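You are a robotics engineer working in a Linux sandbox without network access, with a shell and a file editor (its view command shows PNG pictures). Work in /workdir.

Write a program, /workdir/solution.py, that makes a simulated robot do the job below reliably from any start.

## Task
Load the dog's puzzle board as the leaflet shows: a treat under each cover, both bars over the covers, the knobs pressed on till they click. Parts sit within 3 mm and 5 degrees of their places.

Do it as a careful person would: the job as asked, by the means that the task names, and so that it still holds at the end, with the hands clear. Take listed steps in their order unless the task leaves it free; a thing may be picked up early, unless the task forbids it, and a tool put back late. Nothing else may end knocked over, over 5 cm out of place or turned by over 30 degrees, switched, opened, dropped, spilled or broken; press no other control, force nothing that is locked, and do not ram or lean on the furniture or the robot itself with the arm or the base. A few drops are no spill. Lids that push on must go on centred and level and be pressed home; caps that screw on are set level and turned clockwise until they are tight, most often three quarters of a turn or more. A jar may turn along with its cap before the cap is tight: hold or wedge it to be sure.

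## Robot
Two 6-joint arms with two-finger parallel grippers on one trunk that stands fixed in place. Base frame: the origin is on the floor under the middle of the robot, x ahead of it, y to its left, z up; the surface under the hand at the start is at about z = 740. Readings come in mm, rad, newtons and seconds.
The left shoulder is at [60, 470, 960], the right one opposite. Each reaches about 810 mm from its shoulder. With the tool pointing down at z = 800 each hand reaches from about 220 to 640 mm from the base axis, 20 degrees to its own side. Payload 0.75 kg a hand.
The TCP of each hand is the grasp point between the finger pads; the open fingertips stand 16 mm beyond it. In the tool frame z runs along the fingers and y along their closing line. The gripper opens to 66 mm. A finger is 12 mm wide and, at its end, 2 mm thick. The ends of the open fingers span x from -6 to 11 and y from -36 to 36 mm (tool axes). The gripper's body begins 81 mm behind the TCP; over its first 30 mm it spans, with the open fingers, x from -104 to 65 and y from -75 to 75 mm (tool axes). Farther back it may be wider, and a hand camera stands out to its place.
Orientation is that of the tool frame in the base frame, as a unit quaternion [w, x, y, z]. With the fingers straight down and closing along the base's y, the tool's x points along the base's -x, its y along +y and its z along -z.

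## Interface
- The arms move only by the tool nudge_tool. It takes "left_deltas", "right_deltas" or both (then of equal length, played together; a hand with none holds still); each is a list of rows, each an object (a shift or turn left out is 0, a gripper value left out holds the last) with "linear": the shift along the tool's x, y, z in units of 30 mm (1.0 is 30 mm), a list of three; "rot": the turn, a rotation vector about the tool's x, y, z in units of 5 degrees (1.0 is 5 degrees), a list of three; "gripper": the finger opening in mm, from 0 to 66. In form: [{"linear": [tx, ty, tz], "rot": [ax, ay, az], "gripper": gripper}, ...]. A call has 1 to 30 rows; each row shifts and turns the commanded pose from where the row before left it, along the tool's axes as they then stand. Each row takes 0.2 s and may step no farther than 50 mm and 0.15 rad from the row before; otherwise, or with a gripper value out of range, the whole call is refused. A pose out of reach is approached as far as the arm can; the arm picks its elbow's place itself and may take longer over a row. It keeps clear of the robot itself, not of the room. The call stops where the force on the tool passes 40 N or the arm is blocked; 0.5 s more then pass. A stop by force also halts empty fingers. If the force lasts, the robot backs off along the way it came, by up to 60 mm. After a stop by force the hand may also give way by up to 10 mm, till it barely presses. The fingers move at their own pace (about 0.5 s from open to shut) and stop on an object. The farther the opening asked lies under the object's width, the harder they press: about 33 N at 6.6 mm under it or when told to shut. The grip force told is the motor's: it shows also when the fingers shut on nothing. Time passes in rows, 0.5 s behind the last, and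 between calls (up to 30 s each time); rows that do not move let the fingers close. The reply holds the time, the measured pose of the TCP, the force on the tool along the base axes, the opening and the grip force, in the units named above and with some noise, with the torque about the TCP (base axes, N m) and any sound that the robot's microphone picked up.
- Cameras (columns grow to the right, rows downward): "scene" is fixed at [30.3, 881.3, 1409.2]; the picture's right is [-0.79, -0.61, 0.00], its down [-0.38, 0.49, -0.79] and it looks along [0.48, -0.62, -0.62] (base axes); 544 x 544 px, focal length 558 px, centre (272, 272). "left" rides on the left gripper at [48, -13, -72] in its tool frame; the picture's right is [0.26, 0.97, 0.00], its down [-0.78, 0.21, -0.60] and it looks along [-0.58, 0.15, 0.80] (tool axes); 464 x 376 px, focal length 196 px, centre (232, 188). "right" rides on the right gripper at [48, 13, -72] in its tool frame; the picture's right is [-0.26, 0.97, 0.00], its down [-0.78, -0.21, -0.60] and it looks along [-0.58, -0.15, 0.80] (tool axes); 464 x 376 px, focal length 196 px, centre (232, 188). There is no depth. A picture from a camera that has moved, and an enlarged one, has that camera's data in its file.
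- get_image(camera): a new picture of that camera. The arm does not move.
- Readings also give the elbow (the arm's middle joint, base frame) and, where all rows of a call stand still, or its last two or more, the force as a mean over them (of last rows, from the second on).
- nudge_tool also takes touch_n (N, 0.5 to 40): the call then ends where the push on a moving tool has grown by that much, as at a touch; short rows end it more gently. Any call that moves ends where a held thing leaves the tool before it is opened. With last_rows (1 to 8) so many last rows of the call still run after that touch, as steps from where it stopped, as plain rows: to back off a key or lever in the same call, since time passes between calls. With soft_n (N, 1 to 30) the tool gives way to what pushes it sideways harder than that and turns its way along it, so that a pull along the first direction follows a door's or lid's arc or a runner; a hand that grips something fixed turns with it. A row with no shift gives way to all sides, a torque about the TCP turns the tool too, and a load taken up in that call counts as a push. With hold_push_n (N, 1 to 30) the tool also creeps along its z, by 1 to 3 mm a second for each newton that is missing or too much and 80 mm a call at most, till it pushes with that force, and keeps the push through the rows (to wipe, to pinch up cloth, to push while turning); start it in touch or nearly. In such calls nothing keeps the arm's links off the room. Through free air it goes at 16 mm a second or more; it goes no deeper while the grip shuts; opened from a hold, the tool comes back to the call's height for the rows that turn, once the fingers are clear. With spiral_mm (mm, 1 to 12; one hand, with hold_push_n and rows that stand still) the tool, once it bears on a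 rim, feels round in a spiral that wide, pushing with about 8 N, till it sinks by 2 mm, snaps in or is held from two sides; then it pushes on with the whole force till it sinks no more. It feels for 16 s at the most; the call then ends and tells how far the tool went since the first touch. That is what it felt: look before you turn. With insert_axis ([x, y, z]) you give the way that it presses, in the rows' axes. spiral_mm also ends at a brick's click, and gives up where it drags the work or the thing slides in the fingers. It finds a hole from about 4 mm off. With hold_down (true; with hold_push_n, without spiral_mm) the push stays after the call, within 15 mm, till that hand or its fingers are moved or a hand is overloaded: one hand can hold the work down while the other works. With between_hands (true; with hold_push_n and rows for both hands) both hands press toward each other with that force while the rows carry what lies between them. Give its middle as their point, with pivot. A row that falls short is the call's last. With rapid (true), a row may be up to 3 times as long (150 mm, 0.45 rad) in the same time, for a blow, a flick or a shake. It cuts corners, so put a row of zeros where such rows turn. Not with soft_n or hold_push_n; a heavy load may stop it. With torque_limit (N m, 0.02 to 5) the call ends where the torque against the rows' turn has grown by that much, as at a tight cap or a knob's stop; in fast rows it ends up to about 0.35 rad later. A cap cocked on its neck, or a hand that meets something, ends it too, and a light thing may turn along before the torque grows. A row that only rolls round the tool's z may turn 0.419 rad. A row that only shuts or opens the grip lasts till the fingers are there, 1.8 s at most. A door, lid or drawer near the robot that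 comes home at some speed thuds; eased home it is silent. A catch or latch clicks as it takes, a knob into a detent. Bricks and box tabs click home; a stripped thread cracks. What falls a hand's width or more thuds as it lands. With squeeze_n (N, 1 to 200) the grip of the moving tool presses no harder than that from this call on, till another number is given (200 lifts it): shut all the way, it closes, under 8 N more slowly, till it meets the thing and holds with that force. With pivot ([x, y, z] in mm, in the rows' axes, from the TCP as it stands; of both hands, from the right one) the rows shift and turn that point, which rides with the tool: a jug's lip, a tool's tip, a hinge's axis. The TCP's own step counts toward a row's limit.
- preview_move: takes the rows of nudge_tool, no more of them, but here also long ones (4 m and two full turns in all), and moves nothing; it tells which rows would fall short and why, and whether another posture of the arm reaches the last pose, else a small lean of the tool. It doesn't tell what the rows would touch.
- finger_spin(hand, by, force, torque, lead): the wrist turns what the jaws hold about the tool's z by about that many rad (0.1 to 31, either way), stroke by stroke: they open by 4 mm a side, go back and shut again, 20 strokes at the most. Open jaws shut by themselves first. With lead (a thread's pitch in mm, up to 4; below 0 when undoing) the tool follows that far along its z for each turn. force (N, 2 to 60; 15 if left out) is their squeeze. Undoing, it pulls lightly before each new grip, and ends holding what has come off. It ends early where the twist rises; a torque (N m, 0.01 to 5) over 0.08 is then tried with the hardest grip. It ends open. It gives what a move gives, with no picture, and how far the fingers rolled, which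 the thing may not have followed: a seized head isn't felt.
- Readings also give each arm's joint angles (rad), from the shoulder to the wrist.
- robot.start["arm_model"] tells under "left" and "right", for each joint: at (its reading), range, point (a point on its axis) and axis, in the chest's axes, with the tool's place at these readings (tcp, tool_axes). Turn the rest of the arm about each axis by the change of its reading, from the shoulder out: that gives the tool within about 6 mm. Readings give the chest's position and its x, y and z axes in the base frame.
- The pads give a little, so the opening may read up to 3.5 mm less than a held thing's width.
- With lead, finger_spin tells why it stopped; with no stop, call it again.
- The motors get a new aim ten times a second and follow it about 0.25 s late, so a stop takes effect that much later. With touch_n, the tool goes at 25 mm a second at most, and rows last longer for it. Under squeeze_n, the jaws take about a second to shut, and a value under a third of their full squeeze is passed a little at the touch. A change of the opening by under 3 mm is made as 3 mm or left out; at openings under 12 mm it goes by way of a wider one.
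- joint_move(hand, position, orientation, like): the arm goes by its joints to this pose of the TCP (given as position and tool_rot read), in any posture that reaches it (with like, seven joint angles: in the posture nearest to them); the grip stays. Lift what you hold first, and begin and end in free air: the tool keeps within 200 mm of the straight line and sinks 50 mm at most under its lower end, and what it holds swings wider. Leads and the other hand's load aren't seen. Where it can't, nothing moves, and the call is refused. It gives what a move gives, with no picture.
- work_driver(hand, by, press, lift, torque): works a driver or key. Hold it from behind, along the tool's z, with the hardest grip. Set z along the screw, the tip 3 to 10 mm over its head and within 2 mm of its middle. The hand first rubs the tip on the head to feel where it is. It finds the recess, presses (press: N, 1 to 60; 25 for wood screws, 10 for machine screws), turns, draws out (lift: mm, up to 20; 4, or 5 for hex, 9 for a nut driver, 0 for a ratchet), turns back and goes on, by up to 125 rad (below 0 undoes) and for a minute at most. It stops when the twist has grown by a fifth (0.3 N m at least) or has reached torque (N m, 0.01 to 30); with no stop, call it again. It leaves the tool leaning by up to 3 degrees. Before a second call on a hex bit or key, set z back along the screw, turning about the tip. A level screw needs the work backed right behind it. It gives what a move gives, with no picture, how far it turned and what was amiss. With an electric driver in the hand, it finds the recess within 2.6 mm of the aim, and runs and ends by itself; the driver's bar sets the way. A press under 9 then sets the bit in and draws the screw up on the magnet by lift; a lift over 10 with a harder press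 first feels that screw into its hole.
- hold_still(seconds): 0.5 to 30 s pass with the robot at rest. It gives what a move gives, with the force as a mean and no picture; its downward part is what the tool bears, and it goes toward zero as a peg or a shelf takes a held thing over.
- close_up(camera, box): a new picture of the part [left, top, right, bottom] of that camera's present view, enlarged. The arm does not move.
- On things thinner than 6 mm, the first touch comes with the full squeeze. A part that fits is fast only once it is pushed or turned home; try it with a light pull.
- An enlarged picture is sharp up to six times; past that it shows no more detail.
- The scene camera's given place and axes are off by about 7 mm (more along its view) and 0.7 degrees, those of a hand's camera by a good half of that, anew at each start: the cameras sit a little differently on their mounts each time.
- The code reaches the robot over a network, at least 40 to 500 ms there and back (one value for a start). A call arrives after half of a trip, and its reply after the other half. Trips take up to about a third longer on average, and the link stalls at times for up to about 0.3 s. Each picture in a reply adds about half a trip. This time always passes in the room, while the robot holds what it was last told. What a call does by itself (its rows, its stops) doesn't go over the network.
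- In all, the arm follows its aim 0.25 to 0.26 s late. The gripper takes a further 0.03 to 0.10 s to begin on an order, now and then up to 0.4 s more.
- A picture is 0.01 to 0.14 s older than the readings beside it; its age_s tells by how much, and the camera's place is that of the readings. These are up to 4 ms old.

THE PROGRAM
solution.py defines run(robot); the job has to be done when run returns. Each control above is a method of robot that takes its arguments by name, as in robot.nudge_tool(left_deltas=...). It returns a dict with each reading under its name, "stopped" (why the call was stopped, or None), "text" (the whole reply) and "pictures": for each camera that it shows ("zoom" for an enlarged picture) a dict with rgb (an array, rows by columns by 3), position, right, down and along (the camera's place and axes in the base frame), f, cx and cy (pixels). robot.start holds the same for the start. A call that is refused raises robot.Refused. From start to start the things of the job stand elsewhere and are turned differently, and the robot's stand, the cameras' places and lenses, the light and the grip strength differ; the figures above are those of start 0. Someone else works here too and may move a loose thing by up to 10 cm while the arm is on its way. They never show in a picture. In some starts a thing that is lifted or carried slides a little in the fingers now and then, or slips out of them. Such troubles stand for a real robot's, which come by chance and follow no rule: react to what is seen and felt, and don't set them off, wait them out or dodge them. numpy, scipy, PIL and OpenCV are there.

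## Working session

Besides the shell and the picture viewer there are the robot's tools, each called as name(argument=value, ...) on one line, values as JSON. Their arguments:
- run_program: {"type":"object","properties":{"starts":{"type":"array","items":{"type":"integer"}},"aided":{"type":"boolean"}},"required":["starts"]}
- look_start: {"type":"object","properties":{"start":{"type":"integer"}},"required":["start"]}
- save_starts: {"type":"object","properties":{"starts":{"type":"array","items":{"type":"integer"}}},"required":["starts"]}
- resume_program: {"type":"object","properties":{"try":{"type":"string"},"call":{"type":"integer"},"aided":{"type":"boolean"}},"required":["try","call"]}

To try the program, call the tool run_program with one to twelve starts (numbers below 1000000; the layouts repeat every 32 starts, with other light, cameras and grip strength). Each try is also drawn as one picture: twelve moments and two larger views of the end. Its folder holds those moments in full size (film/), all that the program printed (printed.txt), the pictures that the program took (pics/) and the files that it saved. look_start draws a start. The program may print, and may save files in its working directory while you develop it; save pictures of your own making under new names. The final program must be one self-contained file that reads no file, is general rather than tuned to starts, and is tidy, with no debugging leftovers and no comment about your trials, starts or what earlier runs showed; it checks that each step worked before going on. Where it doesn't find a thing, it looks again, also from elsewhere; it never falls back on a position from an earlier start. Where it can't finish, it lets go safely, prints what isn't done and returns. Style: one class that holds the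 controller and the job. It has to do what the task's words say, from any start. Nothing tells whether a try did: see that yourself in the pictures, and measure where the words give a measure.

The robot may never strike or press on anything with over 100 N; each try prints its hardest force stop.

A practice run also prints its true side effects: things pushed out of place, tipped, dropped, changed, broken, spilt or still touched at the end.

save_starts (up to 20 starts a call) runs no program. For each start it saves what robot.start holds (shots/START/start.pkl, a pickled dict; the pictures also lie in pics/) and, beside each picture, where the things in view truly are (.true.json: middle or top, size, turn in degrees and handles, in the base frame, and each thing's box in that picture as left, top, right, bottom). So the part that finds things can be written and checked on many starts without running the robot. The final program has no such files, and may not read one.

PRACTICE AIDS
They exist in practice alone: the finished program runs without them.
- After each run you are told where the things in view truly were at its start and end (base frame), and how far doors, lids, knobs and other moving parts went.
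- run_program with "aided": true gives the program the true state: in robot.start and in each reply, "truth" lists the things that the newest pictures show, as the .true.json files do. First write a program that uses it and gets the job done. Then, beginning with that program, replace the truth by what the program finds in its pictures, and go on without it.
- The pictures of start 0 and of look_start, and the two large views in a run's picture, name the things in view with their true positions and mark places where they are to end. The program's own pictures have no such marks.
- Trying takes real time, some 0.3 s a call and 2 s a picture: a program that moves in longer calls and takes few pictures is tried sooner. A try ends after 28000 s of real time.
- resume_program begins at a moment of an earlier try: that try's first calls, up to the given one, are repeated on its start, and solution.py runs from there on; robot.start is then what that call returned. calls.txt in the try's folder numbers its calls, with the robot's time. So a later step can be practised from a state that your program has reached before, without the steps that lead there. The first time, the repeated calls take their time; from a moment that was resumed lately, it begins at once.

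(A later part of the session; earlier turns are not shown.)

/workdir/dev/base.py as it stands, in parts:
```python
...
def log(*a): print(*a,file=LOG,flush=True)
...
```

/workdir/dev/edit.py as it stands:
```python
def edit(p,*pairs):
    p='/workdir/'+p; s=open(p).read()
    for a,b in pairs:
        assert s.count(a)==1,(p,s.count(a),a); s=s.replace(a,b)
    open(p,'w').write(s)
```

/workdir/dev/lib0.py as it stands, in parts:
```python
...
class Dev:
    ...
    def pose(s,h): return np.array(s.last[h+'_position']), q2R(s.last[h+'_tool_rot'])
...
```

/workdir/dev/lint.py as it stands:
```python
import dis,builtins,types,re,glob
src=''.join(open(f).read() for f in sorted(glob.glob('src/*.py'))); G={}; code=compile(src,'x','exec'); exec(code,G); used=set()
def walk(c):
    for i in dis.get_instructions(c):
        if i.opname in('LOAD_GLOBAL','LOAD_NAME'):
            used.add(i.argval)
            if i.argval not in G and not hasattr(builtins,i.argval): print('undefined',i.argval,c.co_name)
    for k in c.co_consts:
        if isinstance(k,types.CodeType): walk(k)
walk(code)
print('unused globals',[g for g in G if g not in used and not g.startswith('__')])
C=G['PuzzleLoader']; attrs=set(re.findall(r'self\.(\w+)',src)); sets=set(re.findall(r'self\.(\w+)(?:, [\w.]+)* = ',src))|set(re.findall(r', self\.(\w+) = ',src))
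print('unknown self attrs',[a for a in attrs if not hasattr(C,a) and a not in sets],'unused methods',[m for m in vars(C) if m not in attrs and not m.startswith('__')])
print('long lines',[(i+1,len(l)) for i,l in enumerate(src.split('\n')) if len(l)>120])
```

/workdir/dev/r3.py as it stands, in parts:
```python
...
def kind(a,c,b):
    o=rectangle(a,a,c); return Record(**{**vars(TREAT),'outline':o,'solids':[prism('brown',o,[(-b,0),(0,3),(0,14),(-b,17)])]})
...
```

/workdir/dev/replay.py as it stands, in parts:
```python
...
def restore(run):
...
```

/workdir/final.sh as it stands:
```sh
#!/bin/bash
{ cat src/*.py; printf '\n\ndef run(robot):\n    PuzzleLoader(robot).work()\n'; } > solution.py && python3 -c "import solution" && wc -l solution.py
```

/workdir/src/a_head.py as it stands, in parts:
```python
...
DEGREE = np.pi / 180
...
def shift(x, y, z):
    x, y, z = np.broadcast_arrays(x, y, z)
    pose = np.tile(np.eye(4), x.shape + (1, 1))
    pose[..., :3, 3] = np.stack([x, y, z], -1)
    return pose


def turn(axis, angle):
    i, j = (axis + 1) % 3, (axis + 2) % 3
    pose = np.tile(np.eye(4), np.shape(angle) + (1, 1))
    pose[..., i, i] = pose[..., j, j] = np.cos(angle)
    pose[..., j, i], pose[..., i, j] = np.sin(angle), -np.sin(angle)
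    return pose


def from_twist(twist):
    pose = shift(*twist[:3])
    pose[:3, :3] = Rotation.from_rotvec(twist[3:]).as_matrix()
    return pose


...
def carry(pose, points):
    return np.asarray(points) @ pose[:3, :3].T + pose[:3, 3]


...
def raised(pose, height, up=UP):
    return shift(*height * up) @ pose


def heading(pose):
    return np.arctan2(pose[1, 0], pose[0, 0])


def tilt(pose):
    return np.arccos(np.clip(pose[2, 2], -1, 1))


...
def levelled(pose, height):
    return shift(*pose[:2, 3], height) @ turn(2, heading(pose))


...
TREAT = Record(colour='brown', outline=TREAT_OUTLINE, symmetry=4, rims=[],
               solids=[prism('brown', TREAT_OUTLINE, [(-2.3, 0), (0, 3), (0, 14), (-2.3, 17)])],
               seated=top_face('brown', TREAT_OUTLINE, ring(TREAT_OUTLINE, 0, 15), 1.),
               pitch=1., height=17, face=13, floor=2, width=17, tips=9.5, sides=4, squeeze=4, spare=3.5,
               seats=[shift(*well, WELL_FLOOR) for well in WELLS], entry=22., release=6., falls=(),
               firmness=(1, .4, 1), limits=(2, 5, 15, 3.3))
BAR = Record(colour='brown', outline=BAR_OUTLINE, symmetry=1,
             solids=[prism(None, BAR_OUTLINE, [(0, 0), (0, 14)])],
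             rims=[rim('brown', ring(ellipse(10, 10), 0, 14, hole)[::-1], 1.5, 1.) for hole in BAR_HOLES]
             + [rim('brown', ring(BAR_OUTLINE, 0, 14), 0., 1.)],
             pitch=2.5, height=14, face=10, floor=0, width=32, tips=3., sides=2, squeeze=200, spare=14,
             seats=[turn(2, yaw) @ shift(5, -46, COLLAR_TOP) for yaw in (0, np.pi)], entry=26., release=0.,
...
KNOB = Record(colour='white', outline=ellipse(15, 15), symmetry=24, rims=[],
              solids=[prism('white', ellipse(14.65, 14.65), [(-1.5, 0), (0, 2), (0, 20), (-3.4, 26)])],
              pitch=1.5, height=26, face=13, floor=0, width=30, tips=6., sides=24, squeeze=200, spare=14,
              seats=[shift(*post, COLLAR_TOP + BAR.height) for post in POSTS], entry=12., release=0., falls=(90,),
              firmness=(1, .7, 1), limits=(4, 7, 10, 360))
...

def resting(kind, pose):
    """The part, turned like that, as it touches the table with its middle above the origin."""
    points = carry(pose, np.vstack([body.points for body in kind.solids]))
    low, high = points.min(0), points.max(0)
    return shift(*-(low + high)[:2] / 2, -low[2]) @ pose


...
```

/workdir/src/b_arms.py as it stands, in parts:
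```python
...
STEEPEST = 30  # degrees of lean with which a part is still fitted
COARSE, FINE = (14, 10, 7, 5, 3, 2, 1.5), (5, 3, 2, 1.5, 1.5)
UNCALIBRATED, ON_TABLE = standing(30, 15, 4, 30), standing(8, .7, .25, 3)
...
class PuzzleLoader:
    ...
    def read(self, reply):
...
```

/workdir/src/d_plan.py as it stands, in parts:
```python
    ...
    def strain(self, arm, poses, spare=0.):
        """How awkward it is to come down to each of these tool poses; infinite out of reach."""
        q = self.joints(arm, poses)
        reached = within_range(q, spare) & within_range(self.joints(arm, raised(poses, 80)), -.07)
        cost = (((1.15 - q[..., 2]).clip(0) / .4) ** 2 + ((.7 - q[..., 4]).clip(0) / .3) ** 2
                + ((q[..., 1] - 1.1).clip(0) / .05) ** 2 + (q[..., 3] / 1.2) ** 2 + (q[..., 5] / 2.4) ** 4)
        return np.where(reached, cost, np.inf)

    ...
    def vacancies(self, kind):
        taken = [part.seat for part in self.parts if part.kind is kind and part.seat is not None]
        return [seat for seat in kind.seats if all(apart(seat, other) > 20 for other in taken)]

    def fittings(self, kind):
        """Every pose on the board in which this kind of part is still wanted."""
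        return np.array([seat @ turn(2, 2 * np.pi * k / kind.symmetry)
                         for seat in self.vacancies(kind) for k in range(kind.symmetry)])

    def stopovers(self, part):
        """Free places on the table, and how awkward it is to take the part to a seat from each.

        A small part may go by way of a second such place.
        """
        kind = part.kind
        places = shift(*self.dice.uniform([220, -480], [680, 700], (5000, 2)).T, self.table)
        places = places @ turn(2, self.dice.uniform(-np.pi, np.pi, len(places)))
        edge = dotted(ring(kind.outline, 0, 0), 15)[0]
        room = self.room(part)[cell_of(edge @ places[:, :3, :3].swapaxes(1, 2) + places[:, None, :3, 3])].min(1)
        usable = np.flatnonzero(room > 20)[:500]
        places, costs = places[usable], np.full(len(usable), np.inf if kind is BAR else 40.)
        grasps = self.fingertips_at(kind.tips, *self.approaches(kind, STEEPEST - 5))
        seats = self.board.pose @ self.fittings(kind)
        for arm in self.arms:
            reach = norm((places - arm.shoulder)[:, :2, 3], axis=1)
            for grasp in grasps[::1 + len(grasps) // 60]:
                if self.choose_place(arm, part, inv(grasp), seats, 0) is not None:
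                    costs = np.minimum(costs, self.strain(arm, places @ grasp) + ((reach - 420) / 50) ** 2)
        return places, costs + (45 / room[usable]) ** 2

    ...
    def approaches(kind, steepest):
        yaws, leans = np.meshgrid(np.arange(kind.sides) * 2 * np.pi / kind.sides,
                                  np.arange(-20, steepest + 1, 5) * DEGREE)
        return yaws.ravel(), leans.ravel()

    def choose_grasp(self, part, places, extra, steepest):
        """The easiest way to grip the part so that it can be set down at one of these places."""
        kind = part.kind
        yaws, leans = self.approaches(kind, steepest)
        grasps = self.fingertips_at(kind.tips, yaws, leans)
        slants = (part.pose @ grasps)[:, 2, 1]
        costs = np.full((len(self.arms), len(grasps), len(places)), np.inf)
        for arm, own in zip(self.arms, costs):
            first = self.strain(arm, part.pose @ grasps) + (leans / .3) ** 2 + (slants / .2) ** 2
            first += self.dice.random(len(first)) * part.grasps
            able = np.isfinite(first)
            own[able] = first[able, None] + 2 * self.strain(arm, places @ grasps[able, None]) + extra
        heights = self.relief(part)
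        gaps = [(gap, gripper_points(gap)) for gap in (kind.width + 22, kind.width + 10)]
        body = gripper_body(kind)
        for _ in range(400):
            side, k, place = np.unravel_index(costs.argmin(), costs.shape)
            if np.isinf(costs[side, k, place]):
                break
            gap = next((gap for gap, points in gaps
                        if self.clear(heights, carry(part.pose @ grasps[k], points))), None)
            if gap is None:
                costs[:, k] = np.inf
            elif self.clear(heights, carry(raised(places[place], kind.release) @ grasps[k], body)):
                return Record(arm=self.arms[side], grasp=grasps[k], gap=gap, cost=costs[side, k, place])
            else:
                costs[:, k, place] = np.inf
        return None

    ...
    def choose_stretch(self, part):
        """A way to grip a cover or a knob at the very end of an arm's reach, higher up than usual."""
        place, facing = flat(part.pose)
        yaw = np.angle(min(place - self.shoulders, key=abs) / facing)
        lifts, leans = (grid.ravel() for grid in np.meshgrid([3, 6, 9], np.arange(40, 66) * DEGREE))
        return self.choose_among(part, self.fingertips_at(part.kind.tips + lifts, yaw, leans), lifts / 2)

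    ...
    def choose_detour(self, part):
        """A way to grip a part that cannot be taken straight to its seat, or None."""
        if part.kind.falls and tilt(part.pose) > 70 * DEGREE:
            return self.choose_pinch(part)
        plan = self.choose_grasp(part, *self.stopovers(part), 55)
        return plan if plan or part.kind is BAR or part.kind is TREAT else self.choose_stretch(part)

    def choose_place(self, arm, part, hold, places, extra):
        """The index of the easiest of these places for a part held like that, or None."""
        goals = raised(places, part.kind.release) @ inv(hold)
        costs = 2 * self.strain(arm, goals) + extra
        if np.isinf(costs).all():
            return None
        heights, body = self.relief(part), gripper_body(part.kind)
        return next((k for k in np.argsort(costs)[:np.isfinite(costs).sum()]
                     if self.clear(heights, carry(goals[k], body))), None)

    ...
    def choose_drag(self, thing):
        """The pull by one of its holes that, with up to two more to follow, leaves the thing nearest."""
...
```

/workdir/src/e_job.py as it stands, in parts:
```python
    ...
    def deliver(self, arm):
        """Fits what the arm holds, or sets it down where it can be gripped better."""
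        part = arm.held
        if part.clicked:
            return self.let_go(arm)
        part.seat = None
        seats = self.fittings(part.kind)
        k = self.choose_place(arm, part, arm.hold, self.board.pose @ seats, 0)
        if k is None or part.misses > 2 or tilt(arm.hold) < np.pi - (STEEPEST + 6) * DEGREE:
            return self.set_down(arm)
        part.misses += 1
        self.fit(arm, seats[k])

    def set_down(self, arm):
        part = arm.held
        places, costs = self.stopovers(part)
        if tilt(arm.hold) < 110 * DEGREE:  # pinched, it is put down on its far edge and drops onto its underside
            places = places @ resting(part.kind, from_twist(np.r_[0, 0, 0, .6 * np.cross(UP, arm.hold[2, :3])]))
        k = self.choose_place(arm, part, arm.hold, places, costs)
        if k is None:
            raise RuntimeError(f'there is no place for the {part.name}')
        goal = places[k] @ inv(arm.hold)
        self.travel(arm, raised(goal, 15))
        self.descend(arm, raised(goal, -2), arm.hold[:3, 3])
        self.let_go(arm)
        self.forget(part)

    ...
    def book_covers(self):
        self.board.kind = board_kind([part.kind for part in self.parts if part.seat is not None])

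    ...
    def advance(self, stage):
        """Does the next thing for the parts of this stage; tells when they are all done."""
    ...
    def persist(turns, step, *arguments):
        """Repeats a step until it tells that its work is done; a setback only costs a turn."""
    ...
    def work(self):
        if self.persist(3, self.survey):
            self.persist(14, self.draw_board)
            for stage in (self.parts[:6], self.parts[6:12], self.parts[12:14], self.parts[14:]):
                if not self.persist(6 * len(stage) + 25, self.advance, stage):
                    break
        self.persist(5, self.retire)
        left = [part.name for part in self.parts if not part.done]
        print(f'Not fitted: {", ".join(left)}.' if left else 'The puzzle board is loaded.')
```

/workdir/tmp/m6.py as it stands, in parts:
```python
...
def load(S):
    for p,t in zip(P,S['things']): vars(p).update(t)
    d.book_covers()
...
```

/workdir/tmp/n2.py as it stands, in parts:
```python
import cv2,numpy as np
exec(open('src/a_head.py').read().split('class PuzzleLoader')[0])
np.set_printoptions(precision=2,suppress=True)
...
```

```bash
cd /workdir && mkdir -p old/src_048 && cp src/*.py old/src_048/ && python3 - <<'EOF'
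exec(open('dev/edit.py').read())
edit('src/d_plan.py',
("""        A small part may go by way of a second such place.
""","""        The more often the part has been gripped, the more an easy way to the seat counts.
        As a last resort, a small part goes by way of a second such place.
"""),
("np.inf if kind is BAR else 40.)","np.inf if kind is BAR else 300.)"),
("""            reach = norm((places - arm.shoulder)[:, :2, 3], axis=1)
            for grasp in grasps[::1 + len(grasps) // 60]:
                if self.choose_place(arm, part, inv(grasp), seats, 0) is not None:
                    costs = np.minimum(costs, self.strain(arm, places @ grasp) + ((reach - 420) / 50) ** 2)
""","""            stretch = ((norm((places - arm.shoulder)[:, :2, 3], axis=1) - 420) / 50) ** 2
            for grasp in grasps[::1 + len(grasps) // 60]:
                if (k := self.choose_place(arm, part, inv(grasp), seats, 0)) is not None:
                    onward = part.grasps * self.strain(arm, raised(seats[k], kind.release) @ grasp)
                    costs = np.minimum(costs, self.strain(arm, places @ grasp) + stretch + onward)
"""),
("""        kind = part.kind
        yaws, leans = self.approaches(kind, steepest)
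""","""        kind, places = part.kind, raised(places, part.kind.release)
        yaws, leans = self.approaches(kind, steepest)
"""),
("carry(raised(places[place], kind.release) @ grasps[k], body)","carry(places[place] @ grasps[k], body)"),
("def choose_place(self, arm, part, hold, places, extra):","def choose_place(self, arm, part, hold, places, extra, spare=0.):"),
("costs = 2 * self.strain(arm, goals) + extra","costs = 2 * self.strain(arm, goals, spare) + extra"))
edit('src/e_job.py',
("self.board.pose @ seats, 0)\n        if k is None or","self.board.pose @ seats, 0, -.025)\n        if k is None or"),
("self.persist(14, self.draw_board)","self.persist(24, self.draw_board)"))
EOF
python3 dev/lint.py; python3 -c "
import pickle; m=pickle.load(open('shots/0/start.pkl','rb'))['arm_model']['right']; print(m['range'])"
cat > tmp/n11.py <<'EOF'
exec(open('dev/replay.py').read())
import time
cv2.setNumThreads(1)
rng=np.random.default_rng(int(sys.argv[1])); t0=time.time(); limit=float(sys.argv[2])
runs=['048_start99']*3+[r[5:] for r in glob.glob('runs/03[1-8]_*')+glob.glob('runs/04[5-8]_*') if glob.glob(r+'/log.pkl')]
class Stuck(Exception): pass
total=0
while time.time()-t0<limit:
    run=runs[rng.integers(len(runs))] if total else runs[0]
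    d,L=restore(run); P=[d.board]+d.parts; M=[pickle.loads(S) for n,S in L['marks']]
    if len(M)<30: continue
    k=next(i for i,S in enumerate(M) if any(t.get('grasps') for t in S['things'][1:]))-1; S=M[k]
    if any(t['pose'] is None for t in S['things']) or k<1: continue
    for p,t in zip(P,S['things']): vars(p).update(t)
    d.bare=np.unpackbits(S['bare'])[:d.bare.size].reshape(d.bare.shape).copy()
    if total: d.board.pose=d.board.pose@shift(*rng.normal(0,10,2),0)@turn(2,rng.normal(0,.05))
    d.book_covers(); d.dice=np.random.default_rng(total); notes=[]
    def pick(plan,part):
        part.grasps+=1; part.misses=0; plan.arm.held=part
        plan.arm.hold=inv(plan.grasp)@from_twist(rng.normal(0,1,6)*[.7,.7,1,.01,.01,.02])
    def fit(arm,seat): p=arm.held; p.seat=seat; p.done=True; arm.held=None; d.book_covers()
    goal=[0]
    d.pick,d.fit=pick,fit; d.travel=lambda arm,g:None; d.descend=lambda arm,g,pt:goal.__setitem__(0,g)
    def let_go(arm): p=arm.held; arm.held=None; p.pose=levelled(goal[0]@arm.hold@shift(*rng.normal(0,2,2),0),d.table+p.kind.floor)
    d.let_go=let_go; d.forget=lambda t:None; d.holds=lambda a,k:True
    def drag(th):
        p=d.choose_drag(th)
        if p: th.pose=p.end; notes.append('drag')
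        return bool(p)
    d.drag=drag; ok=True
    for stage in (d.parts[:6],d.parts[6:12],d.parts[12:14],d.parts[14:]):
        for turn_ in range(2*len(stage)+14):
            try:
                if d.advance(stage): break
            except RuntimeError as e: notes.append(str(e))
        else: ok=False; break
    total+=1; g=[(p.name,p.grasps) for p in d.parts if p.grasps>2]
    print(run[4:],'OK' if ok else 'STUCK '+str([p.name for p in stage if not p.done]),g,sorted(set(notes)),d.board.pose[:2,3].round(),round(heading(d.board.pose)/DEGREE),flush=True)
EOF
timeout 330 python3 tmp/n11.py 1 200 > tmp/o1.txt 2>&1 & timeout 330 python3 tmp/n11.py 2 200 > tmp/o2.txt 2>&1; wait; cat tmp/o1.txt tmp/o2.txt
```

```text
unused globals ['PuzzleLoader']
unknown self attrs [] unused methods ['work']
long lines []
[[-3.05433, 3.05433], [-1.81514, 1.22173], [0.0, 0.0], [0.03491, 3.10669], [-3.05433, 3.05433], [-1.8326, 2.19911], [-3.05433, 3.05433]]
start99 OK [] [] [361.  10.] -2
start35 OK [] [] [360.  53.] -98
start18 OK [] [] [297.  10.] -97
start42 OK [] [] [359.  13.] -180
start35 OK [] [] [367.  56.] -92
start16 OK [] [] [367. -26.] -177
start20 OK [] [] [356.  14.] -179
start35 OK [] [] [380.  50.] -93
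start77 OK [] [] [349.  -6.] -180
start43 OK [('treat', 3)] [] [364.  11.] -178
start19 OK [] ['drag'] [354. -15.] 179
start47 OK [] [] [361. -12.] 179
start42 OK [] [] [341.  -3.] -179
start18 OK [] [] [289. -15.] -92
start76 OK [] [] [319.  11.] -86
start37 OK [] [] [328.  19.] -98
start99 OK [] [] [363.  18.] -7
start60 OK [('knob', 3)] [] [376. -38.] 156
start35 OK [] [] [355.  57.] -92
start20 OK [] [] [350.   6.] -177
start21 OK [] [] [368.  -4.] -178
start44 OK [] [] [306.  16.] -92
start99 OK [] [] [356.   9.] -3
start99 OK [] ['drag'] [363.   0.] -2
start37 OK [] [] [318.   1.] -94
start41 OK [] [] [376.   3.] -2
start42 OK [] [] [361.  -4.] 177
start60 OK [('knob', 3)] [] [377. -34.] 163
start21 OK [] [] [362.   1.] 180
start77 OK [] [] [345.  30.] -179
start19 OK [] ['drag'] [364. -12.] 178
start99 OK [] [] [377.  20.] -10
start77 OK [] [] [375.  20.] 173
start17 OK [] [] [357.   4.] 173
start35 OK [] [] [371.  56.] -90
start46 OK [] [] [356.   2.] -4
start47 OK [] [] [354.  -8.] -177
start39 OK [] [] [355. -10.] 5
start41 OK [] [] [367. -14.] 1
start28 STUCK ['treat'] [] ['there is no way to grip the treat'] [368. -35.] 167
start99 OK [] [] [377.   2.] -2
start99 OK [] [] [344.  18.] -2
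start29 OK [] [] [360.  -1.] -173
start42 OK [] [] [329.  -2.] 176
start77 OK [] [] [372.  14.] -175
start29 OK [] [] [390.  11.] -174
start35 OK [] [] [365.  50.] -93
start16 OK [] [] [363. -12.] 174
start97 OK [] [] [350.  10.] -3
start47 OK [] [] [364.  -0.] 178
start61 OK [] [] [356.   7.] -178
start99 OK [] ['drag'] [363.  -6.] -2
start44 OK [] [] [320.  15.] -92
start20 OK [] [] [348.  20.] 179
start17 OK [] [] [361.  -4.] 179
start44 OK [] [] [290.   8.] -90
start60 OK [('knob', 3)] [] [380. -18.] 162
start39 OK [] [] [358.  -2.] 4
start21 OK [] [] [360. -18.] -178
start19 OK [] ['drag'] [363.   6.] 172
start18 OK [] [] [297.  -1.] -94
start29 OK [] [] [353.  20.] -171
start97 OK [] [] [356.   6.] -3
start20 OK [] [] [366.   8.] 180
start52 OK [] [] [355.  29.] -176
start42 OK [] [] [366.  -0.] -180
start46 OK [] [] [371. -14.] 6
start17 OK [] [] [365.   1.] -178
start45 OK [] [] [350.  26.] -177
start17 OK [] [] [342.   4.] 173
start42 OK [] [] [373.  14.] 179
start39 OK [] [] [346.  -0.] 4
start16 OK [] [] [338.  10.] 176
start35 OK [] [] [366.  37.] -98
start16 OK [] [] [363.  -4.] 178
start99 OK [] ['drag'] [352.  -7.] -5
start19 OK [] [] [377.  10.] -177
start44 OK [] [] [302.  24.] -88
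start99 OK [('bar', 3)] [] [361.  21.] -5
start47 OK [] [] [359.  -5.] 173
start60 OK [] [] [382. -16.] 162
start99 OK [] [] [362.  10.] -2
start37 OK [] [] [319.   1.] -96
start76 OK [] [] [305. -14.] -91
start19 OK [] [] [352.   5.] 179
start28 STUCK ['treat'] [] ['there is no way to grip the treat'] [381. -42.] 168
start37 OK [] [] [308.  -9.] -91
start99 OK [] [] [363.  14.] -7
start46 OK [] [] [353.  -3.] 5
start16 OK [] [] [381.  16.] 177
start18 OK [] [] [300.  -3.] -93
start99 OK [] [] [351.   1.] -4
start39 OK [] [] [350.  -7.] 4
start99 OK [] [] [353.   0.] 0
start41 OK [('bar', 3)] [] [383.  16.] -1
start47 OK [] [] [372.  -6.] 180
start16 OK [] [] [345. -11.] 179
start44 OK [] [] [310.  25.] -97
start42 OK [] [] [376. -17.] 177
start43 OK [] [] [359.   6.] -180
start47 OK [] [] [370. -17.] 176
start42 OK [] [] [358.  30.] -177
start21 OK [] [] [338.  -9.] 179
start52 OK [] [] [360.   5.] 179
start99 OK [] [] [363.  -3.] 0
start21 OK [] [] [365. -25.] -179
start47 OK [] [] [381.  -9.] 176
start21 OK [] [] [351.  -3.] 177
start45 OK [('bar', 3)] [] [374.   7.] 173
start44 OK [] [] [316.   3.] -95
start39 OK [] [] [359. -10.] 0
start77 OK [] [] [373.  11.] -176
start19 OK [] ['drag'] [340.  -6.] -178
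start44 OK [] [] [305.  -8.] -98
start18 OK [] [] [300.  11.] -91
start29 OK [] [] [362.  -9.] -168
start43 OK [] [] [339.   1.] -180
start45 OK [] [] [341.  11.] -179
start46 OK [] [] [349.   4.] 7
start21 OK [] [] [350. -15.] -179
start29 OK [] [] [364.  17.] -172
start99 OK [] [] [344.  25.] 1
start29 OK [] [] [358.  -4.] -172
start20 OK [] [] [350.  21.] -176
start47 OK [] [] [361. -20.] 180
start76 OK [] [] [315.   1.] -94
start99 OK [] [] [357.  28.] -3
start39 OK [] [] [370.  -4.] 1
start19 OK [] ['drag'] [366. -17.] 177
start39 OK [] [] [346.   2.] 3
start52 OK [] [] [365.  15.] 179
start20 OK [] [] [369.  17.] -179
start97 OK [] [] [362.   9.] 1
start16 OK [] [] [369.  -4.] 179
start99 OK [] ['drag'] [360.  -0.] -7
start41 OK [] [] [366.  -2.] 11
start43 OK [] [] [382.  13.] -179
start17 OK [('treat', 3)] [] [361.  14.] 178
start77 OK [] [] [374.  -9.] -178
start60 OK [] [] [376. -28.] 164
start99 OK [] ['drag'] [373.   2.] -5
start39 OK [] [] [343.   7.] 1
start20 OK [] [] [349.  28.] -177
start19 OK [] ['drag'] [344.  -2.] 178
start61 OK [] [] [376.   3.] -173
start99 OK [] [] [368.  23.] -6
start17 OK [] [] [355.   9.] 175
start41 OK [] [] [377.  -1.] 1
start41 OK [] [] [371.   2.] -1
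start41 OK [('treat', 3)] [] [364.  10.] 1
start44 OK [] [] [316.   4.] -91
start60 OK [('knob', 7)] [] [375. -22.] 160
start42 OK [] [] [369.  -5.] -176
start35 OK [] [] [381.  46.] -95
start76 OK [] [] [308.  15.] -92
start17 OK [] [] [364.  -3.] 175
start18 OK [] [] [306.  -7.] -98
start17 OK [] [] [369.   0.] 175
start76 OK [] [] [332.   1.] -98
start19 OK [] ['drag'] [363.  -8.] 177
start45 OK [] [] [350.  -4.] -177
start18 OK [] [] [322.  -7.] -93
start77 OK [] [] [354.  14.] 180
start99 OK [] [] [349.   3.] 1
start60 OK [] [] [357. -16.] 168
start61 OK [] [] [364.  17.] -170
start29 OK [] [] [354.   1.] -176
start42 OK [] [] [351.  20.] -178
start18 OK [] [] [298.  -1.] -92
start47 OK [] [] [359. -24.] 176
start45 OK [] [] [360.  12.] 175
start76 OK [] [] [305.  14.] -94
start97 OK [] [] [337.  16.] 1
start29 OK [] [] [390.   3.] -171
start37 OK [] [] [321. -13.] -94
start18 OK [] [] [297.  -1.] -92
start52 OK [] [] [353.  28.] -177
start28 STUCK ['treat'] [] ['there is no way to grip the treat'] [374. -51.] 172
start29 OK [] [] [379. -10.] -173
start29 OK [] [] [372.  -6.] -175
start99 OK [] [] [350.   8.] -1
start29 OK [] [] [362.  16.] -174
start60 STUCK [] [('knob', 8)] [] [369. -19.] 157
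start16 OK [] [] [349.   1.] -179
start37 OK [] [] [335.  -6.] -92
start42 OK [] [] [347.  -2.] -178
start99 OK [] [] [362.   4.] 3
start99 OK [] [] [347.  25.] -4
start61 OK [] [] [374.   9.] -173
start47 OK [] [] [360. -12.] -178
start99 OK [] [] [351.  10.] -2
start18 OK [] [] [297.  -3.] -97
start42 OK [] [] [353.   5.] 180
start42 OK [] [] [369.  20.] 179
start61 OK [] [] [377.  11.] -175
start21 OK [] [] [356.   8.] 174
start18 OK [] [] [285.   3.] -86
start99 OK [] [] [365.  20.] -1
start19 OK [] [] [356.   5.] 176
start99 OK [] [] [379.  10.] -3
start99 OK [] [] [356.  22.] 1
start35 OK [] [] [365.  73.] -97
start41 OK [] [] [375.   2.] 1
start35 OK [] [] [369.  51.] -92
start99 OK [] [] [360.  -0.] 3
start28 STUCK ['treat'] [] ['there is no way to grip the treat'] [368. -14.] 169
start20 OK [] [] [346.  11.] 176
start99 OK [] [] [353.  23.] -3
start42 OK [] [] [358.  16.] 180
start29 OK [] [] [360.   8.] -164
start18 OK [] [] [313.  14.] -92
start29 OK [('treat', 4)] [] [371.   4.] -173
start61 OK [] [] [350.  13.] -170
start77 OK [] [] [354.   6.] -178
start42 OK [] [] [341.  -4.] -176
start17 OK [] [] [358.  17.] 175
start17 OK [] [] [354.  34.] 178
start21 OK [] [] [354.   8.] 180
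start35 OK [] [] [368.  53.] -93
start35 OK [] [] [371.  46.] -92
start99 OK [] [] [372.  28.] -1
start99 OK [] [] [337.   6.] -6
start17 OK [] [] [366.   2.] 174
start16 OK [] [] [357.   4.] 173
start44 OK [] [] [304.  16.] -93
start21 OK [] [] [374. -21.] 177
start46 OK [] [] [366. -14.] 4
start61 OK [] [] [371.  18.] -173
start35 OK [] [] [366.  66.] -87
start52 OK [] [] [360.  20.] -177
start39 OK [] [] [347.  -1.] 5
start99 OK [] [] [350.   1.] 0
start43 OK [] [] [375.  -4.] 179
start99 OK [] [] [357.  11.] -5
start60 OK [('knob', 3)] [] [370. -16.] 166
start39 OK [] [] [343. -11.] 4
start35 OK [] [] [368.  66.] -94
start42 OK [] [] [347.  -9.] -178
start99 OK [] [] [349.  -3.] 0
start60 OK [] [] [377. -29.] 158
start20 OK [] [] [330.  26.] 176
start41 OK [] [] [377.   7.] 2
start35 OK [] [] [381.  59.] -89
start99 OK [] [] [361.  10.] -2
start61 OK [] [] [378.  18.] -176
start21 OK [] [] [361. -16.] -179
start21 OK [] [] [376. -10.] -179
start52 OK [] [] [357.   3.] -176
start35 OK [] [] [380.  43.] -94
start37 OK [] [] [318.  11.] -98
start99 OK [] ['drag'] [354. -13.] 1
start45 OK [] [] [347.  12.] 178
start41 OK [] [] [382. -21.] 2
start52 OK [] [] [346.   9.] -179
start46 OK [] [] [353. -19.] 6
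start60 OK [] [] [385. -26.] 161
start99 OK [] [] [357.  30.] -3
start19 OK [] ['drag'] [335.  -3.] -180
start29 OK [] [] [352.  -1.] -176
start35 OK [] [] [372.  53.] -94
start16 OK [] [] [366.  -6.] 174
start17 OK [] [] [345.  11.] 178
start29 OK [] [] [370.   7.] -169
start28 STUCK ['treat'] [] ['there is no way to grip the treat'] [373. -41.] 171
start43 OK [('treat', 3)] [] [374.  -3.] -177
start61 OK [('treat', 3)] [] [379.  20.] -169
start52 OK [('treat', 3)] [] [349.  21.] -177
start99 OK [] ['drag'] [379.   4.] -5
start43 OK [] [] [339.  10.] -177
start76 OK [] [] [342.   1.] -93
start29 OK [] [] [368.  21.] -171
start29 OK [] [] [383.   9.] -176
start45 OK [] [] [337.   6.] -175
start20 OK [] [] [344.  26.] -176
start18 OK [] [] [302.  -8.] -93
start77 OK [] [] [386.  39.] 178
start52 OK [] [] [341.  23.] 178
start16 OK [] [] [348.   5.] 177
start28 STUCK ['treat'] [] ['there is no way to grip the treat'] [386. -24.] 169
start76 OK [] [] [317.  -1.] -94
start99 OK [] [] [361.   5.] -5
start77 OK [] [] [367.  -4.] 178
start35 OK [] [] [359.  48.] -94
start39 OK [] [] [347.  -3.] -1
start35 OK [] [] [370.  52.] -96
start97 OK [] [] [352.  -4.] -1
start37 OK [] [] [341.  14.] -100
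start19 OK [] [] [361.  18.] -178
start46 OK [] [] [377.  -4.] 8
start60 OK [('knob', 4)] [] [389.  -9.] 158
start37 OK [] [] [332.  -3.] -92
start37 OK [] [] [328.   0.] -95
start39 OK [] [] [347. -21.] 1
start45 OK [] [] [338.  -0.] -179
start99 OK [] [] [370.  16.] -3
start99 OK [] [] [371.  13.] -2
start77 OK [] [] [343.  11.] 174
start99 OK [] [] [351.   5.] -6
start43 OK [] [] [350.   7.] 179
start76 OK [] [] [319.   3.] -92
start76 OK [] [] [315.  18.] -96
start17 OK [] [] [359.  27.] 168
start99 OK [] ['drag'] [375.  -8.] 0
start35 OK [] [] [375.  48.] -93
start39 OK [] [] [337.  18.] 3
start21 OK [] [] [377. -15.] -179
start99 OK [] [] [367.  33.] 2
start99 OK [] [] [370.  -0.] 2
start21 OK [] [] [355. -21.] -180
start21 OK [] [] [362.  -4.] 176
start99 OK [] [] [353.  12.] -2
start97 OK [('treat', 3)] [] [360.  11.] 1
start99 OK [] [] [357.  17.] -3
start18 OK [] [] [290.   9.] -92
start97 OK [] [] [360.   2.] -1
start47 OK [] [] [386. -16.] 170
start16 OK [] [] [352. -11.] 174
start28 STUCK ['treat'] [] ['there is no way to grip the treat'] [367. -21.] 163
start61 OK [] [] [384.  -2.] -175
start60 OK [('knob', 3)] [] [378. -21.] 162
start20 OK [] [] [352.  18.] -176
start35 OK [] [] [389.  48.] -94
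start35 OK [] [] [372.  49.] -90
start39 OK [] [] [340. -11.] 1
start45 OK [] [] [356.  22.] -179
start16 OK [] [] [354.  14.] -180
start99 OK [('treat', 3)] [] [369.  22.] -5
start52 OK [] [] [354.  41.] -174
start60 OK [('knob', 4)] [] [383. -26.] 156
start45 OK [] [] [381.   6.] -178
start77 OK [] [] [384.   2.] -178
start39 OK [] [] [331.   1.] 1
start16 OK [] [] [356. -10.] -180
start99 OK [] [] [371.  12.] -4
start43 OK [] [] [361.  -5.] -178
start43 OK [] [] [345. -25.] -174
start76 OK [] [] [316.   5.] -93
start37 OK [] [] [327.  -5.] -92
start41 OK [] [] [380.  24.] -1
start42 OK [] [] [350.  14.] -180
start28 STUCK ['treat'] [] ['there is no way to grip the treat'] [376. -17.] 171
start20 OK [] [] [360.  24.] -179
start99 OK [] [] [376.  25.] -2
start42 OK [] [] [370.  26.] -179
start76 OK [] [] [311.  13.] -92
start17 OK [] [] [366.  10.] 177
start28 STUCK ['treat'] [] ['there is no way to grip the treat'] [378. -45.] 167
start17 OK [] [] [356.  14.] 176
start45 OK [] [] [346.  17.] -177
start46 OK [] [] [371. -25.] 3
start99 OK [] [] [353.   6.] -2
start41 OK [] [] [374.  -4.] -4
start16 OK [] [] [342.  -1.] 177
start20 OK [] [] [363.  35.] 179
start37 OK [] [] [316.   4.] -92
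start43 OK [] [] [340.   8.] 180
start28 STUCK ['treat'] [] ['there is no way to grip the treat'] [374. -17.] 164
start39 OK [] [] [352. -16.] 1
start99 OK [] [] [350.  -4.] 6
start29 OK [] [] [358.  30.] -176
start16 OK [] [] [334.   5.] -180
start97 OK [] [] [345.  19.] -2
start47 OK [] [] [361. -17.] 173
start16 OK [] [] [343.  -7.] 179
start19 OK [] [] [345.   0.] -175
start99 OK [] [] [355.  19.] 2
start19 OK [] ['drag'] [350. -12.] 180
start60 OK [] [] [404. -36.] 164
start77 OK [] [] [353.   4.] -171
start41 OK [] [] [380. -11.] 3
start47 OK [] [] [349. -11.] 175
start99 OK [] [] [369.  21.] -1
start39 OK [] [] [357. -16.] 6
start99 OK [] ['drag'] [361.  -3.] -4
start37 OK [] [] [312.   4.] -98
start99 OK [] [] [366.   2.] -3
start42 OK [] [] [358.  11.] -176
start35 OK [] [] [373.  62.] -92
start35 OK [] [] [374.  64.] -93
start47 OK [] [] [361.  -2.] -178
start29 OK [] [] [372.  19.] -173
start16 OK [] [] [359. -18.] 174
start39 OK [] [] [336. -28.] 7
start76 OK [] [] [305.   9.] -94
start21 OK [] [] [360. -11.] 179
start29 OK [] [] [375.  11.] -176
start21 OK [] [] [377. -23.] 180
start77 OK [] [] [361.   5.] -179
start19 OK [] [] [343.  -6.] -176
start28 STUCK ['treat'] [] ['there is no way to grip the treat'] [360.  -3.] 169
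start76 OK [] [] [310.  22.] -87
start44 OK [] [] [313.  30.] -92
start47 OK [] [] [356. -18.] 177
start99 OK [] [] [348.   8.] -5
start99 OK [] [] [347.   2.] -6
start28 STUCK ['treat'] [] ['there is no way to grip the treat'] [372. -31.] 168
start97 OK [] [] [352.  20.] 2
start20 OK [] [] [342.  36.] -178
start39 OK [] [] [352.   4.] 4
start44 OK [] [] [319. -10.] -93
start29 OK [] [] [365.  -1.] -175
start99 OK [] [] [360.  16.] -3
start28 STUCK ['treat'] [] ['there is no way to grip the treat'] [386. -36.] 169
start46 OK [] [] [348. -31.] 3
start45 OK [] [] [352.  15.] -174
start45 OK [] [] [344.   6.] 179
start60 OK [('knob', 4)] [] [382. -20.] 163
start45 OK [] [] [362.  -3.] 178
start16 OK [] [] [350.  -5.] 175
start17 OK [] [] [350.   6.] 173
start60 OK [('knob', 4)] [] [389. -36.] 157
start43 OK [] [] [353.   7.] 177
start97 OK [] [] [362.   7.] 5
start45 OK [] [] [354.  15.] -180
start17 OK [] [] [363.  10.] 175
start45 OK [] [] [367.  10.] -177
start44 OK [] [] [302.  22.] -100
start20 OK [] [] [360.  17.] 179
start42 OK [] [] [343.  20.] 180
start52 OK [] [] [375.   3.] 176
start97 OK [] [] [344.  15.] 0
start43 OK [] [] [369. -10.] -178
start44 OK [] [] [326.   5.] -89
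start18 OK [] [] [304.  -2.] -97
start19 OK [] [] [332.  14.] -179
start43 OK [] [] [353.   9.] 179
start99 OK [] [] [367.  18.] -3
start61 OK [] [] [370.  -2.] -170
start61 OK [] [] [384.  16.] -175
start19 OK [] [] [347.  11.] 180
start61 OK [] [] [368.  23.] -171
start99 OK [('bar', 3)] [] [347.   3.] -9
start45 OK [] [] [335.  14.] 177
start41 OK [] [] [355.  -3.] -2
start42 OK [] [] [351.  12.] -178
start61 OK [] [] [385.  12.] -175
start99 OK [] [] [371.  48.] 0
start44 OK [] [] [297.   9.] -97
start28 STUCK ['treat'] [] ['there is no way to grip the treat'] [374. -46.] 164
start47 OK [] [] [355.  -5.] 177
start16 OK [] [] [357.  -7.] 177
start99 OK [] [] [344.  21.] -2
start28 STUCK ['treat'] [] ['there is no way to grip the treat'] [353. -33.] 168
start44 OK [] [] [335.  12.] -94
start44 OK [] [] [305.  -7.] -89
start18 OK [] [] [289.  -4.] -90
start28 STUCK ['treat'] [] ['there is no way to grip the treat'] [381. -39.] 168
start35 OK [] [] [384.  60.] -93
start35 OK [] [] [376.  54.] -99
start99 OK [] [] [351.  21.] -1
start35 OK [] [] [371.  35.] -95
start29 OK [] [] [374.  14.] -176
start43 OK [] [] [360.  -5.] -176
start99 OK [] [] [373.   2.] 1
start17 OK [] [] [371.   7.] 177
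start18 OK [] [] [306.   8.] -90
start60 OK [('knob', 3)] [] [376. -35.] 160
start99 OK [] [] [369.  11.] 1
```

```bash
cd /workdir && sed -i 's/self.board.pose @ seats, 0, -.025)/self.board.pose @ seats, 0, -.015)/' src/e_job.py && python3 - <<'EOF'
s=open('tmp/n11.py').read()
s=s.replace("class Stuck","runs=[r for r in runs if 'start28' not in r]\nif len(sys.argv)>3: runs=sys.argv[3:]\nclass Stuck")
s=s.replace("part.grasps+=1; part.misses=0;","trace.append((part,f'{plan.arm.hand[0]}{part.pose[:2,3].round().astype(int).tolist()}l{180-tilt(plan.grasp)/DEGREE:.0f}c{plan.cost:.0f}')); part.grasps+=1; part.misses=0;")
s=s.replace("notes=[]","notes=[]; trace=[]")
s=s.replace("g=[(p.name,p.grasps) for","g=[(p.name,' '.join(t for q,t in trace if q is p)) for")
s=s.replace("    print(run[4:]","    if g or not ok: print(run[4:]")+"print('total',total)\n"
open('tmp/n11.py','w').write(s)
EOF
timeout 100 python3 tmp/n11.py 1 35 046_start60 | cut -c1-330 & timeout 100 python3 tmp/n11.py 2 35 > tmp/o2.txt; wait; cut -c1-300 tmp/o2.txt
```

```text
start60 OK [('knob', 'l[778, 312]l50c45 l[301, 158]l20c6 r[295, -151]l5c0')] [] [384. -24.] 160
start60 OK [('knob', 'l[778, 312]l50c317 l[242, 177]l15c8 r[244, 172]l25c7')] [] [386. -26.] 160
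start60 OK [('knob', 'l[778, 312]l50c52 l[593, 360]l30c7 l[223, 166]l20c14 r[271, -140]l5c0')] [] [354. -26.] 161
start60 OK [('knob', 'l[778, 312]l50c52 l[590, 168]l25c8 r[297, 136]l20c4')] [] [367. -31.] 161
start60 OK [('knob', 'l[778, 312]l50c49 l[224, 189]l10c7 l[250, 149]l20c9 l[239, 178]l15c7 r[224, 91]l15c2')] [] [378. -34.] 153
start60 OK [('knob', 'l[778, 312]l50c51 l[567, 239]l20c5 l[248, 163]l5c16 l[238, 156]l20c8 l[664, 335]l35c11')] [] [384. -25.] 161
start60 OK [('knob', 'l[778, 312]l55c24 l[607, 230]l15c4 l[584, 318]l20c5 l[637, 319]l25c5 r[289, -160]l5c1')] [] [384.  -5.] 159
start60 OK [('knob', 'l[778, 312]l50c317 l[522, 264]l25c6 l[235, 145]l20c9 r[242, 135]l20c3')] [] [383. -28.] 157
start60 OK [('knob', 'l[778, 312]l50c51 l[629, 435]l30c7 r[250, -162]l5c1')] [] [383. -19.] 161
start60 OK [('knob', 'l[778, 312]l50c41 l[551, 308]l30c8 r[323, 123]l20c5')] [] [375. -40.] 161
start60 OK [('knob', 'l[778, 312]l50c50 l[221, 140]l10c9 r[240, 147]l15c8')] [] [380. -18.] 161
start60 OK [('knob', 'l[778, 312]l50c25 l[540, 349]l15c5 r[274, -124]l5c0')] [] [392. -18.] 157
start60 OK [('knob', 'l[778, 312]l50c51 l[248, 158]l20c9 r[270, -148]l0c0')] [] [364. -25.] 161
start60 OK [('bar', 'r[530, -298]l15c4 r[418, -253]l10c5 r[463, -298]l20c5'), ('knob', 'l[778, 312]l50c44 l[578, 242]l15c5 l[227, 144]l15c6 r[248, -142]l0c0')] [] [383. -22.] 157
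start60 OK [('knob', 'l[778, 312]l50c49 l[597, 287]l15c7 l[599, 250]l20c10 r[314, 144]l20c8')] [] [380. -26.] 160
start60 OK [('knob', 'l[778, 312]l50c45 l[350, 135]l20c7 r[361, 123]l20c11')] [] [390. -29.] 164
start60 OK [('knob', 'l[778, 312]l50c44 l[251, 151]l20c8 l[233, 169]l20c8 l[254, 150]l20c9 r[261, -146]l5c0')] [] [380. -33.] 160
start60 OK [('knob', 'l[778, 312]l50c18 l[572, 322]l15c4 l[235, 150]l15c5 r[235, 148]l20c7')] [] [379. -13.] 157
start60 OK [('knob', 'l[778, 312]l50c317 l[640, 360]l15c4 l[249, 147]l10c6 l[594, 298]l20c4 l[231, 156]l20c6 r[290, -134]l10c1')] [] [397.  -2.] 163
total 30
start20 OK [('treat', 'r[638, -294]l20c7 r[225, -119]l25c8 l[264, -109]l10c2')] [] [350.  21.] -180
start52 OK [('treat', 'r[637, -294]l10c21 r[224, -140]l25c8 l[279, 157]l5c0')] [] [349.  19.] -176
start60 OK [('knob', 'l[778, 312]l50c51 l[324, 150]l35c9 l[638, 198]l30c6 l[355, 135]l20c7 l[244, 156]l20c8 l[402, 110]l25c8 r[257, -177]l0c0')] [] [374. -27.] 157
start52 OK [('treat', 'r[637, -294]l20c7 r[221, -135]l35c11 l[311, 154]l5c1')] [] [346.  17.] -177
start29 OK [('treat', 'r[415, -325]l15c6 r[240, -168]l20c6 l[233, -163]l20c5')] [] [370.   6.] -171
start60 OK [('knob', 'l[778, 312]l50c317 l[613, 305]l25c6 r[275, -153]l5c0')] [] [372. -13.] 164
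total 47
```

```bash
cd /workdir && python3 - <<'EOF'
exec(open('dev/edit.py').read())
edit('src/a_head.py',('''def resting(kind, pose):''','''def twins(kind, poses):
    """Each of these poses, in every turn in which the part looks the same."""
    turns = turn(2, np.arange(kind.symmetry) * 2 * np.pi / kind.symmetry)
    return (np.reshape(poses, (-1, 1, 4, 4)) @ turns).reshape(-1, 4, 4)


def resting(kind, pose):'''))
edit('src/d_plan.py',("""        return np.array([seat @ turn(2, 2 * np.pi * k / kind.symmetry)
                         for seat in self.vacancies(kind) for k in range(kind.symmetry)])
""","""        return twins(kind, self.vacancies(kind))
"""))
edit('src/e_job.py',("""        places, costs = self.stopovers(part)
""","""        places, costs = self.stopovers(part)
        places, costs = twins(part.kind, places), np.repeat(costs, part.kind.symmetry)
"""))
EOF
python3 dev/lint.py
timeout 130 python3 tmp/n11.py 1 60 046_start60 > tmp/o1.txt & timeout 130 python3 tmp/n11.py 2 60 > tmp/o2.txt; wait; cut -c1-260 tmp/o1.txt | tail -14; cut -c1-260 tmp/o2.txt
```

```text
unused globals ['PuzzleLoader']
unknown self attrs [] unused methods ['work']
long lines []
start60 OK [('knob', 'l[778, 312]l50c47 l[283, 157]l30c10 r[296, -163]l0c0')] [] [374. -28.] 163
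start60 OK [('knob', 'l[778, 312]l50c48 l[220, 146]l5c22 r[221, 118]l15c4')] [] [383. -26.] 166
start60 OK [('bar', 'r[530, -298]l10c4 r[416, -254]l10c4 r[408, -237]l15c4')] [] [376. -15.] 161
start60 OK [('knob', 'l[778, 312]l50c40 l[304, 144]l25c7 r[283, -162]l0c0')] [] [372. -32.] 160
start60 OK [('knob', 'l[778, 312]l50c44 l[227, 156]l20c6 r[248, -128]l0c0')] [] [369. -25.] 156
start60 OK [('knob', 'l[778, 312]l50c44 l[249, 157]l20c7 r[237, -140]l0c0')] [] [359. -31.] 157
start60 STUCK ['bar'] [] ['there is no place for the bar'] [387.  -9.] 159
start60 OK [('bar', 'r[530, -298]l10c4 r[445, -280]l10c4 r[451, -239]l10c5')] [] [374. -19.] 156
start60 OK [('knob', 'l[778, 312]l50c44 l[227, 158]l25c13 r[242, -168]l5c0')] [] [363. -35.] 162
start60 OK [('knob', 'l[778, 312]l50c43 l[383, 125]l25c7 r[273, -163]l0c0')] [] [381. -31.] 162
start60 OK [('knob', 'l[778, 312]l50c47 l[232, 149]l15c11 r[223, -128]l5c0')] [] [374. -33.] 161
total 76
start61 OK [('treat', 'r[414, -325]l20c8 r[226, -144]l30c16 l[350, 150]l5c1')] [] [372.  18.] -177
total 78
```

```bash
cd /workdir && python3 - <<'EOF'
exec(open('dev/edit.py').read())
edit('src/a_head.py',("COARSE, FINE =","LAST_RESORT = 300.  # the cost of a place that brings a part no nearer to its seat\nCOARSE, FINE ="))
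edit('src/d_plan.py',
("""        The more often the part has been gripped, the more an easy way to the seat counts.
        As a last resort, a small part goes by way of a second such place.
""","""        The more often the part has been gripped, the more an easy way to the seat counts.
"""),
("np.inf if kind is BAR else 300.)","LAST_RESORT)"),
("""        return plan if plan or part.kind is BAR or part.kind is TREAT else self.choose_stretch(part)
""","""        if part.kind is BAR:
            return plan if plan and plan.cost < LAST_RESORT else None
        return plan if plan or part.kind is TREAT else self.choose_stretch(part)
"""))
s=open('tmp/n11.py').read()
s=s.replace("    d.drag=drag;","""    cd=d.choose_detour
    def det(part): trace.append((part,'D')); return cd(part)
    d.choose_detour=det
    d.drag=drag;""")
s=s.replace("if p.grasps>2]","if p.grasps>2 and p.kind is not KNOB or p.grasps>3]")
open('tmp/n11.py','w').write(s)
EOF
python3 dev/lint.py
timeout 130 python3 tmp/n11.py 1 70 046_start60 > tmp/o1.txt & timeout 130 python3 tmp/n11.py 3 70 > tmp/o2.txt; wait; cut -c1-260 tmp/o1.txt | tail -14; cut -c1-260 tmp/o2.txt
```

```text
unused globals ['PuzzleLoader']
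unknown self attrs [] unused methods ['work']
long lines []
start60 OK [('knob', 'l[778, 312]l50c47 l[283, 157]l30c10 r[296, -163]l0c0')] [] [374. -28.] 163
start60 OK [('knob', 'l[778, 312]l50c48 l[220, 146]l5c22 r[221, 118]l15c4')] [] [383. -26.] 166
start60 OK [('bar', 'r[530, -298]l10c4 r[416, -254]l10c4 r[408, -237]l15c4')] [] [376. -15.] 161
start60 OK [('knob', 'l[778, 312]l50c40 l[304, 144]l25c7 r[283, -162]l0c0')] [] [372. -32.] 160
start60 OK [('knob', 'l[778, 312]l50c44 l[227, 156]l20c6 r[248, -128]l0c0')] [] [369. -25.] 156
start60 OK [('knob', 'l[778, 312]l50c44 l[249, 157]l20c7 r[237, -140]l0c0')] [] [359. -31.] 157
start60 STUCK ['bar'] [] ['there is no place for the bar'] [387.  -9.] 159
start60 OK [('bar', 'r[530, -298]l10c4 r[445, -280]l10c4 r[451, -239]l10c5')] [] [374. -19.] 156
start60 OK [('knob', 'l[778, 312]l50c44 l[227, 158]l25c13 r[242, -168]l5c0')] [] [363. -35.] 162
start60 OK [('knob', 'l[778, 312]l50c43 l[383, 125]l25c7 r[273, -163]l0c0')] [] [381. -31.] 162
total 67
start29 OK [('treat', 'r[415, -325]l30c9 r[224, -137]l15c13 l[232, 130]l5c1')] [] [365.  13.] -174
start60 OK [('knob', 'l[778, 312]l50c40 l[226, 160]l5c23 l[232, 161]l35c12 r[233, 136]l10c8')] [] [365. -28.] 164
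total 68
Traceback (most recent call last):
  File "<stdin>", line 2, in <module>
  File "<string>", line 4, in edit
AssertionError: ('/workdir/src/a_head.py', 0, 'COARSE, FINE =')
```

```bash
cd /workdir && python3 - <<'EOF' || exit
exec(open('dev/edit.py').read())
edit('src/b_arms.py',("COARSE, FINE =","LAST_RESORT = 300.  # the cost of a place that brings a part no nearer to its seat\nCOARSE, FINE ="))
edit('src/d_plan.py',
("""        The more often the part has been gripped, the more an easy way to the seat counts.
        As a last resort, a small part goes by way of a second such place.
""","""        The more often the part has been gripped, the more an easy way to the seat counts.
"""),
("np.inf if kind is BAR else 300.)","LAST_RESORT)"),
("""        return plan if plan or part.kind is BAR or part.kind is TREAT else self.choose_stretch(part)
""","""        if part.kind is BAR:
            return plan if plan and plan.cost < LAST_RESORT else None
        return plan if plan or part.kind is TREAT else self.choose_stretch(part)
"""))
s=open('tmp/n11.py').read()
s=s.replace("    d.drag=drag;","""    cd=d.choose_detour
    def det(part): trace.append((part,'D')); return cd(part)
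    d.choose_detour=det
    d.drag=drag;""")
s=s.replace("if p.grasps>2]","if p.grasps>2 and p.kind is not KNOB or p.grasps>3]")
open('tmp/n11.py','w').write(s)
EOF
python3 dev/lint.py
timeout 130 python3 tmp/n11.py 1 70 046_start60 > tmp/o1.txt & timeout 130 python3 tmp/n11.py 3 70 > tmp/o2.txt; wait; cut -c1-260 tmp/o1.txt | tail -14; cut -c1-260 tmp/o2.txt
```

```text
unused globals ['PuzzleLoader']
unknown self attrs [] unused methods ['work']
long lines []
start60 OK [('bar', 'r[530, -298]l10c4 r[416, -254]l10c4 r[408, -237]l15c4')] [] [376. -15.] 161
total 71
start29 OK [('treat', 'D r[415, -325]l30c9 D r[224, -137]l15c13 l[232, 130]l5c1')] [] [365.  13.] -174
start60 OK [('knob', 'D l[778, 312]l50c40 D l[226, 160]l5c23 D l[232, 161]l35c12 r[233, 136]l10c8')] [] [365. -28.] 164
total 68
```

```bash
cd /workdir && mkdir -p old/src_049 && cp src/*.py old/src_049/ && ./final.sh && cp solution.py old/final_049.py && tail -5 solution.py
```

```text
1604 solution.py
        print(f'Not fitted: {", ".join(left)}.' if left else 'The puzzle board is loaded.')


def run(robot):
    PuzzleLoader(robot).work()
```

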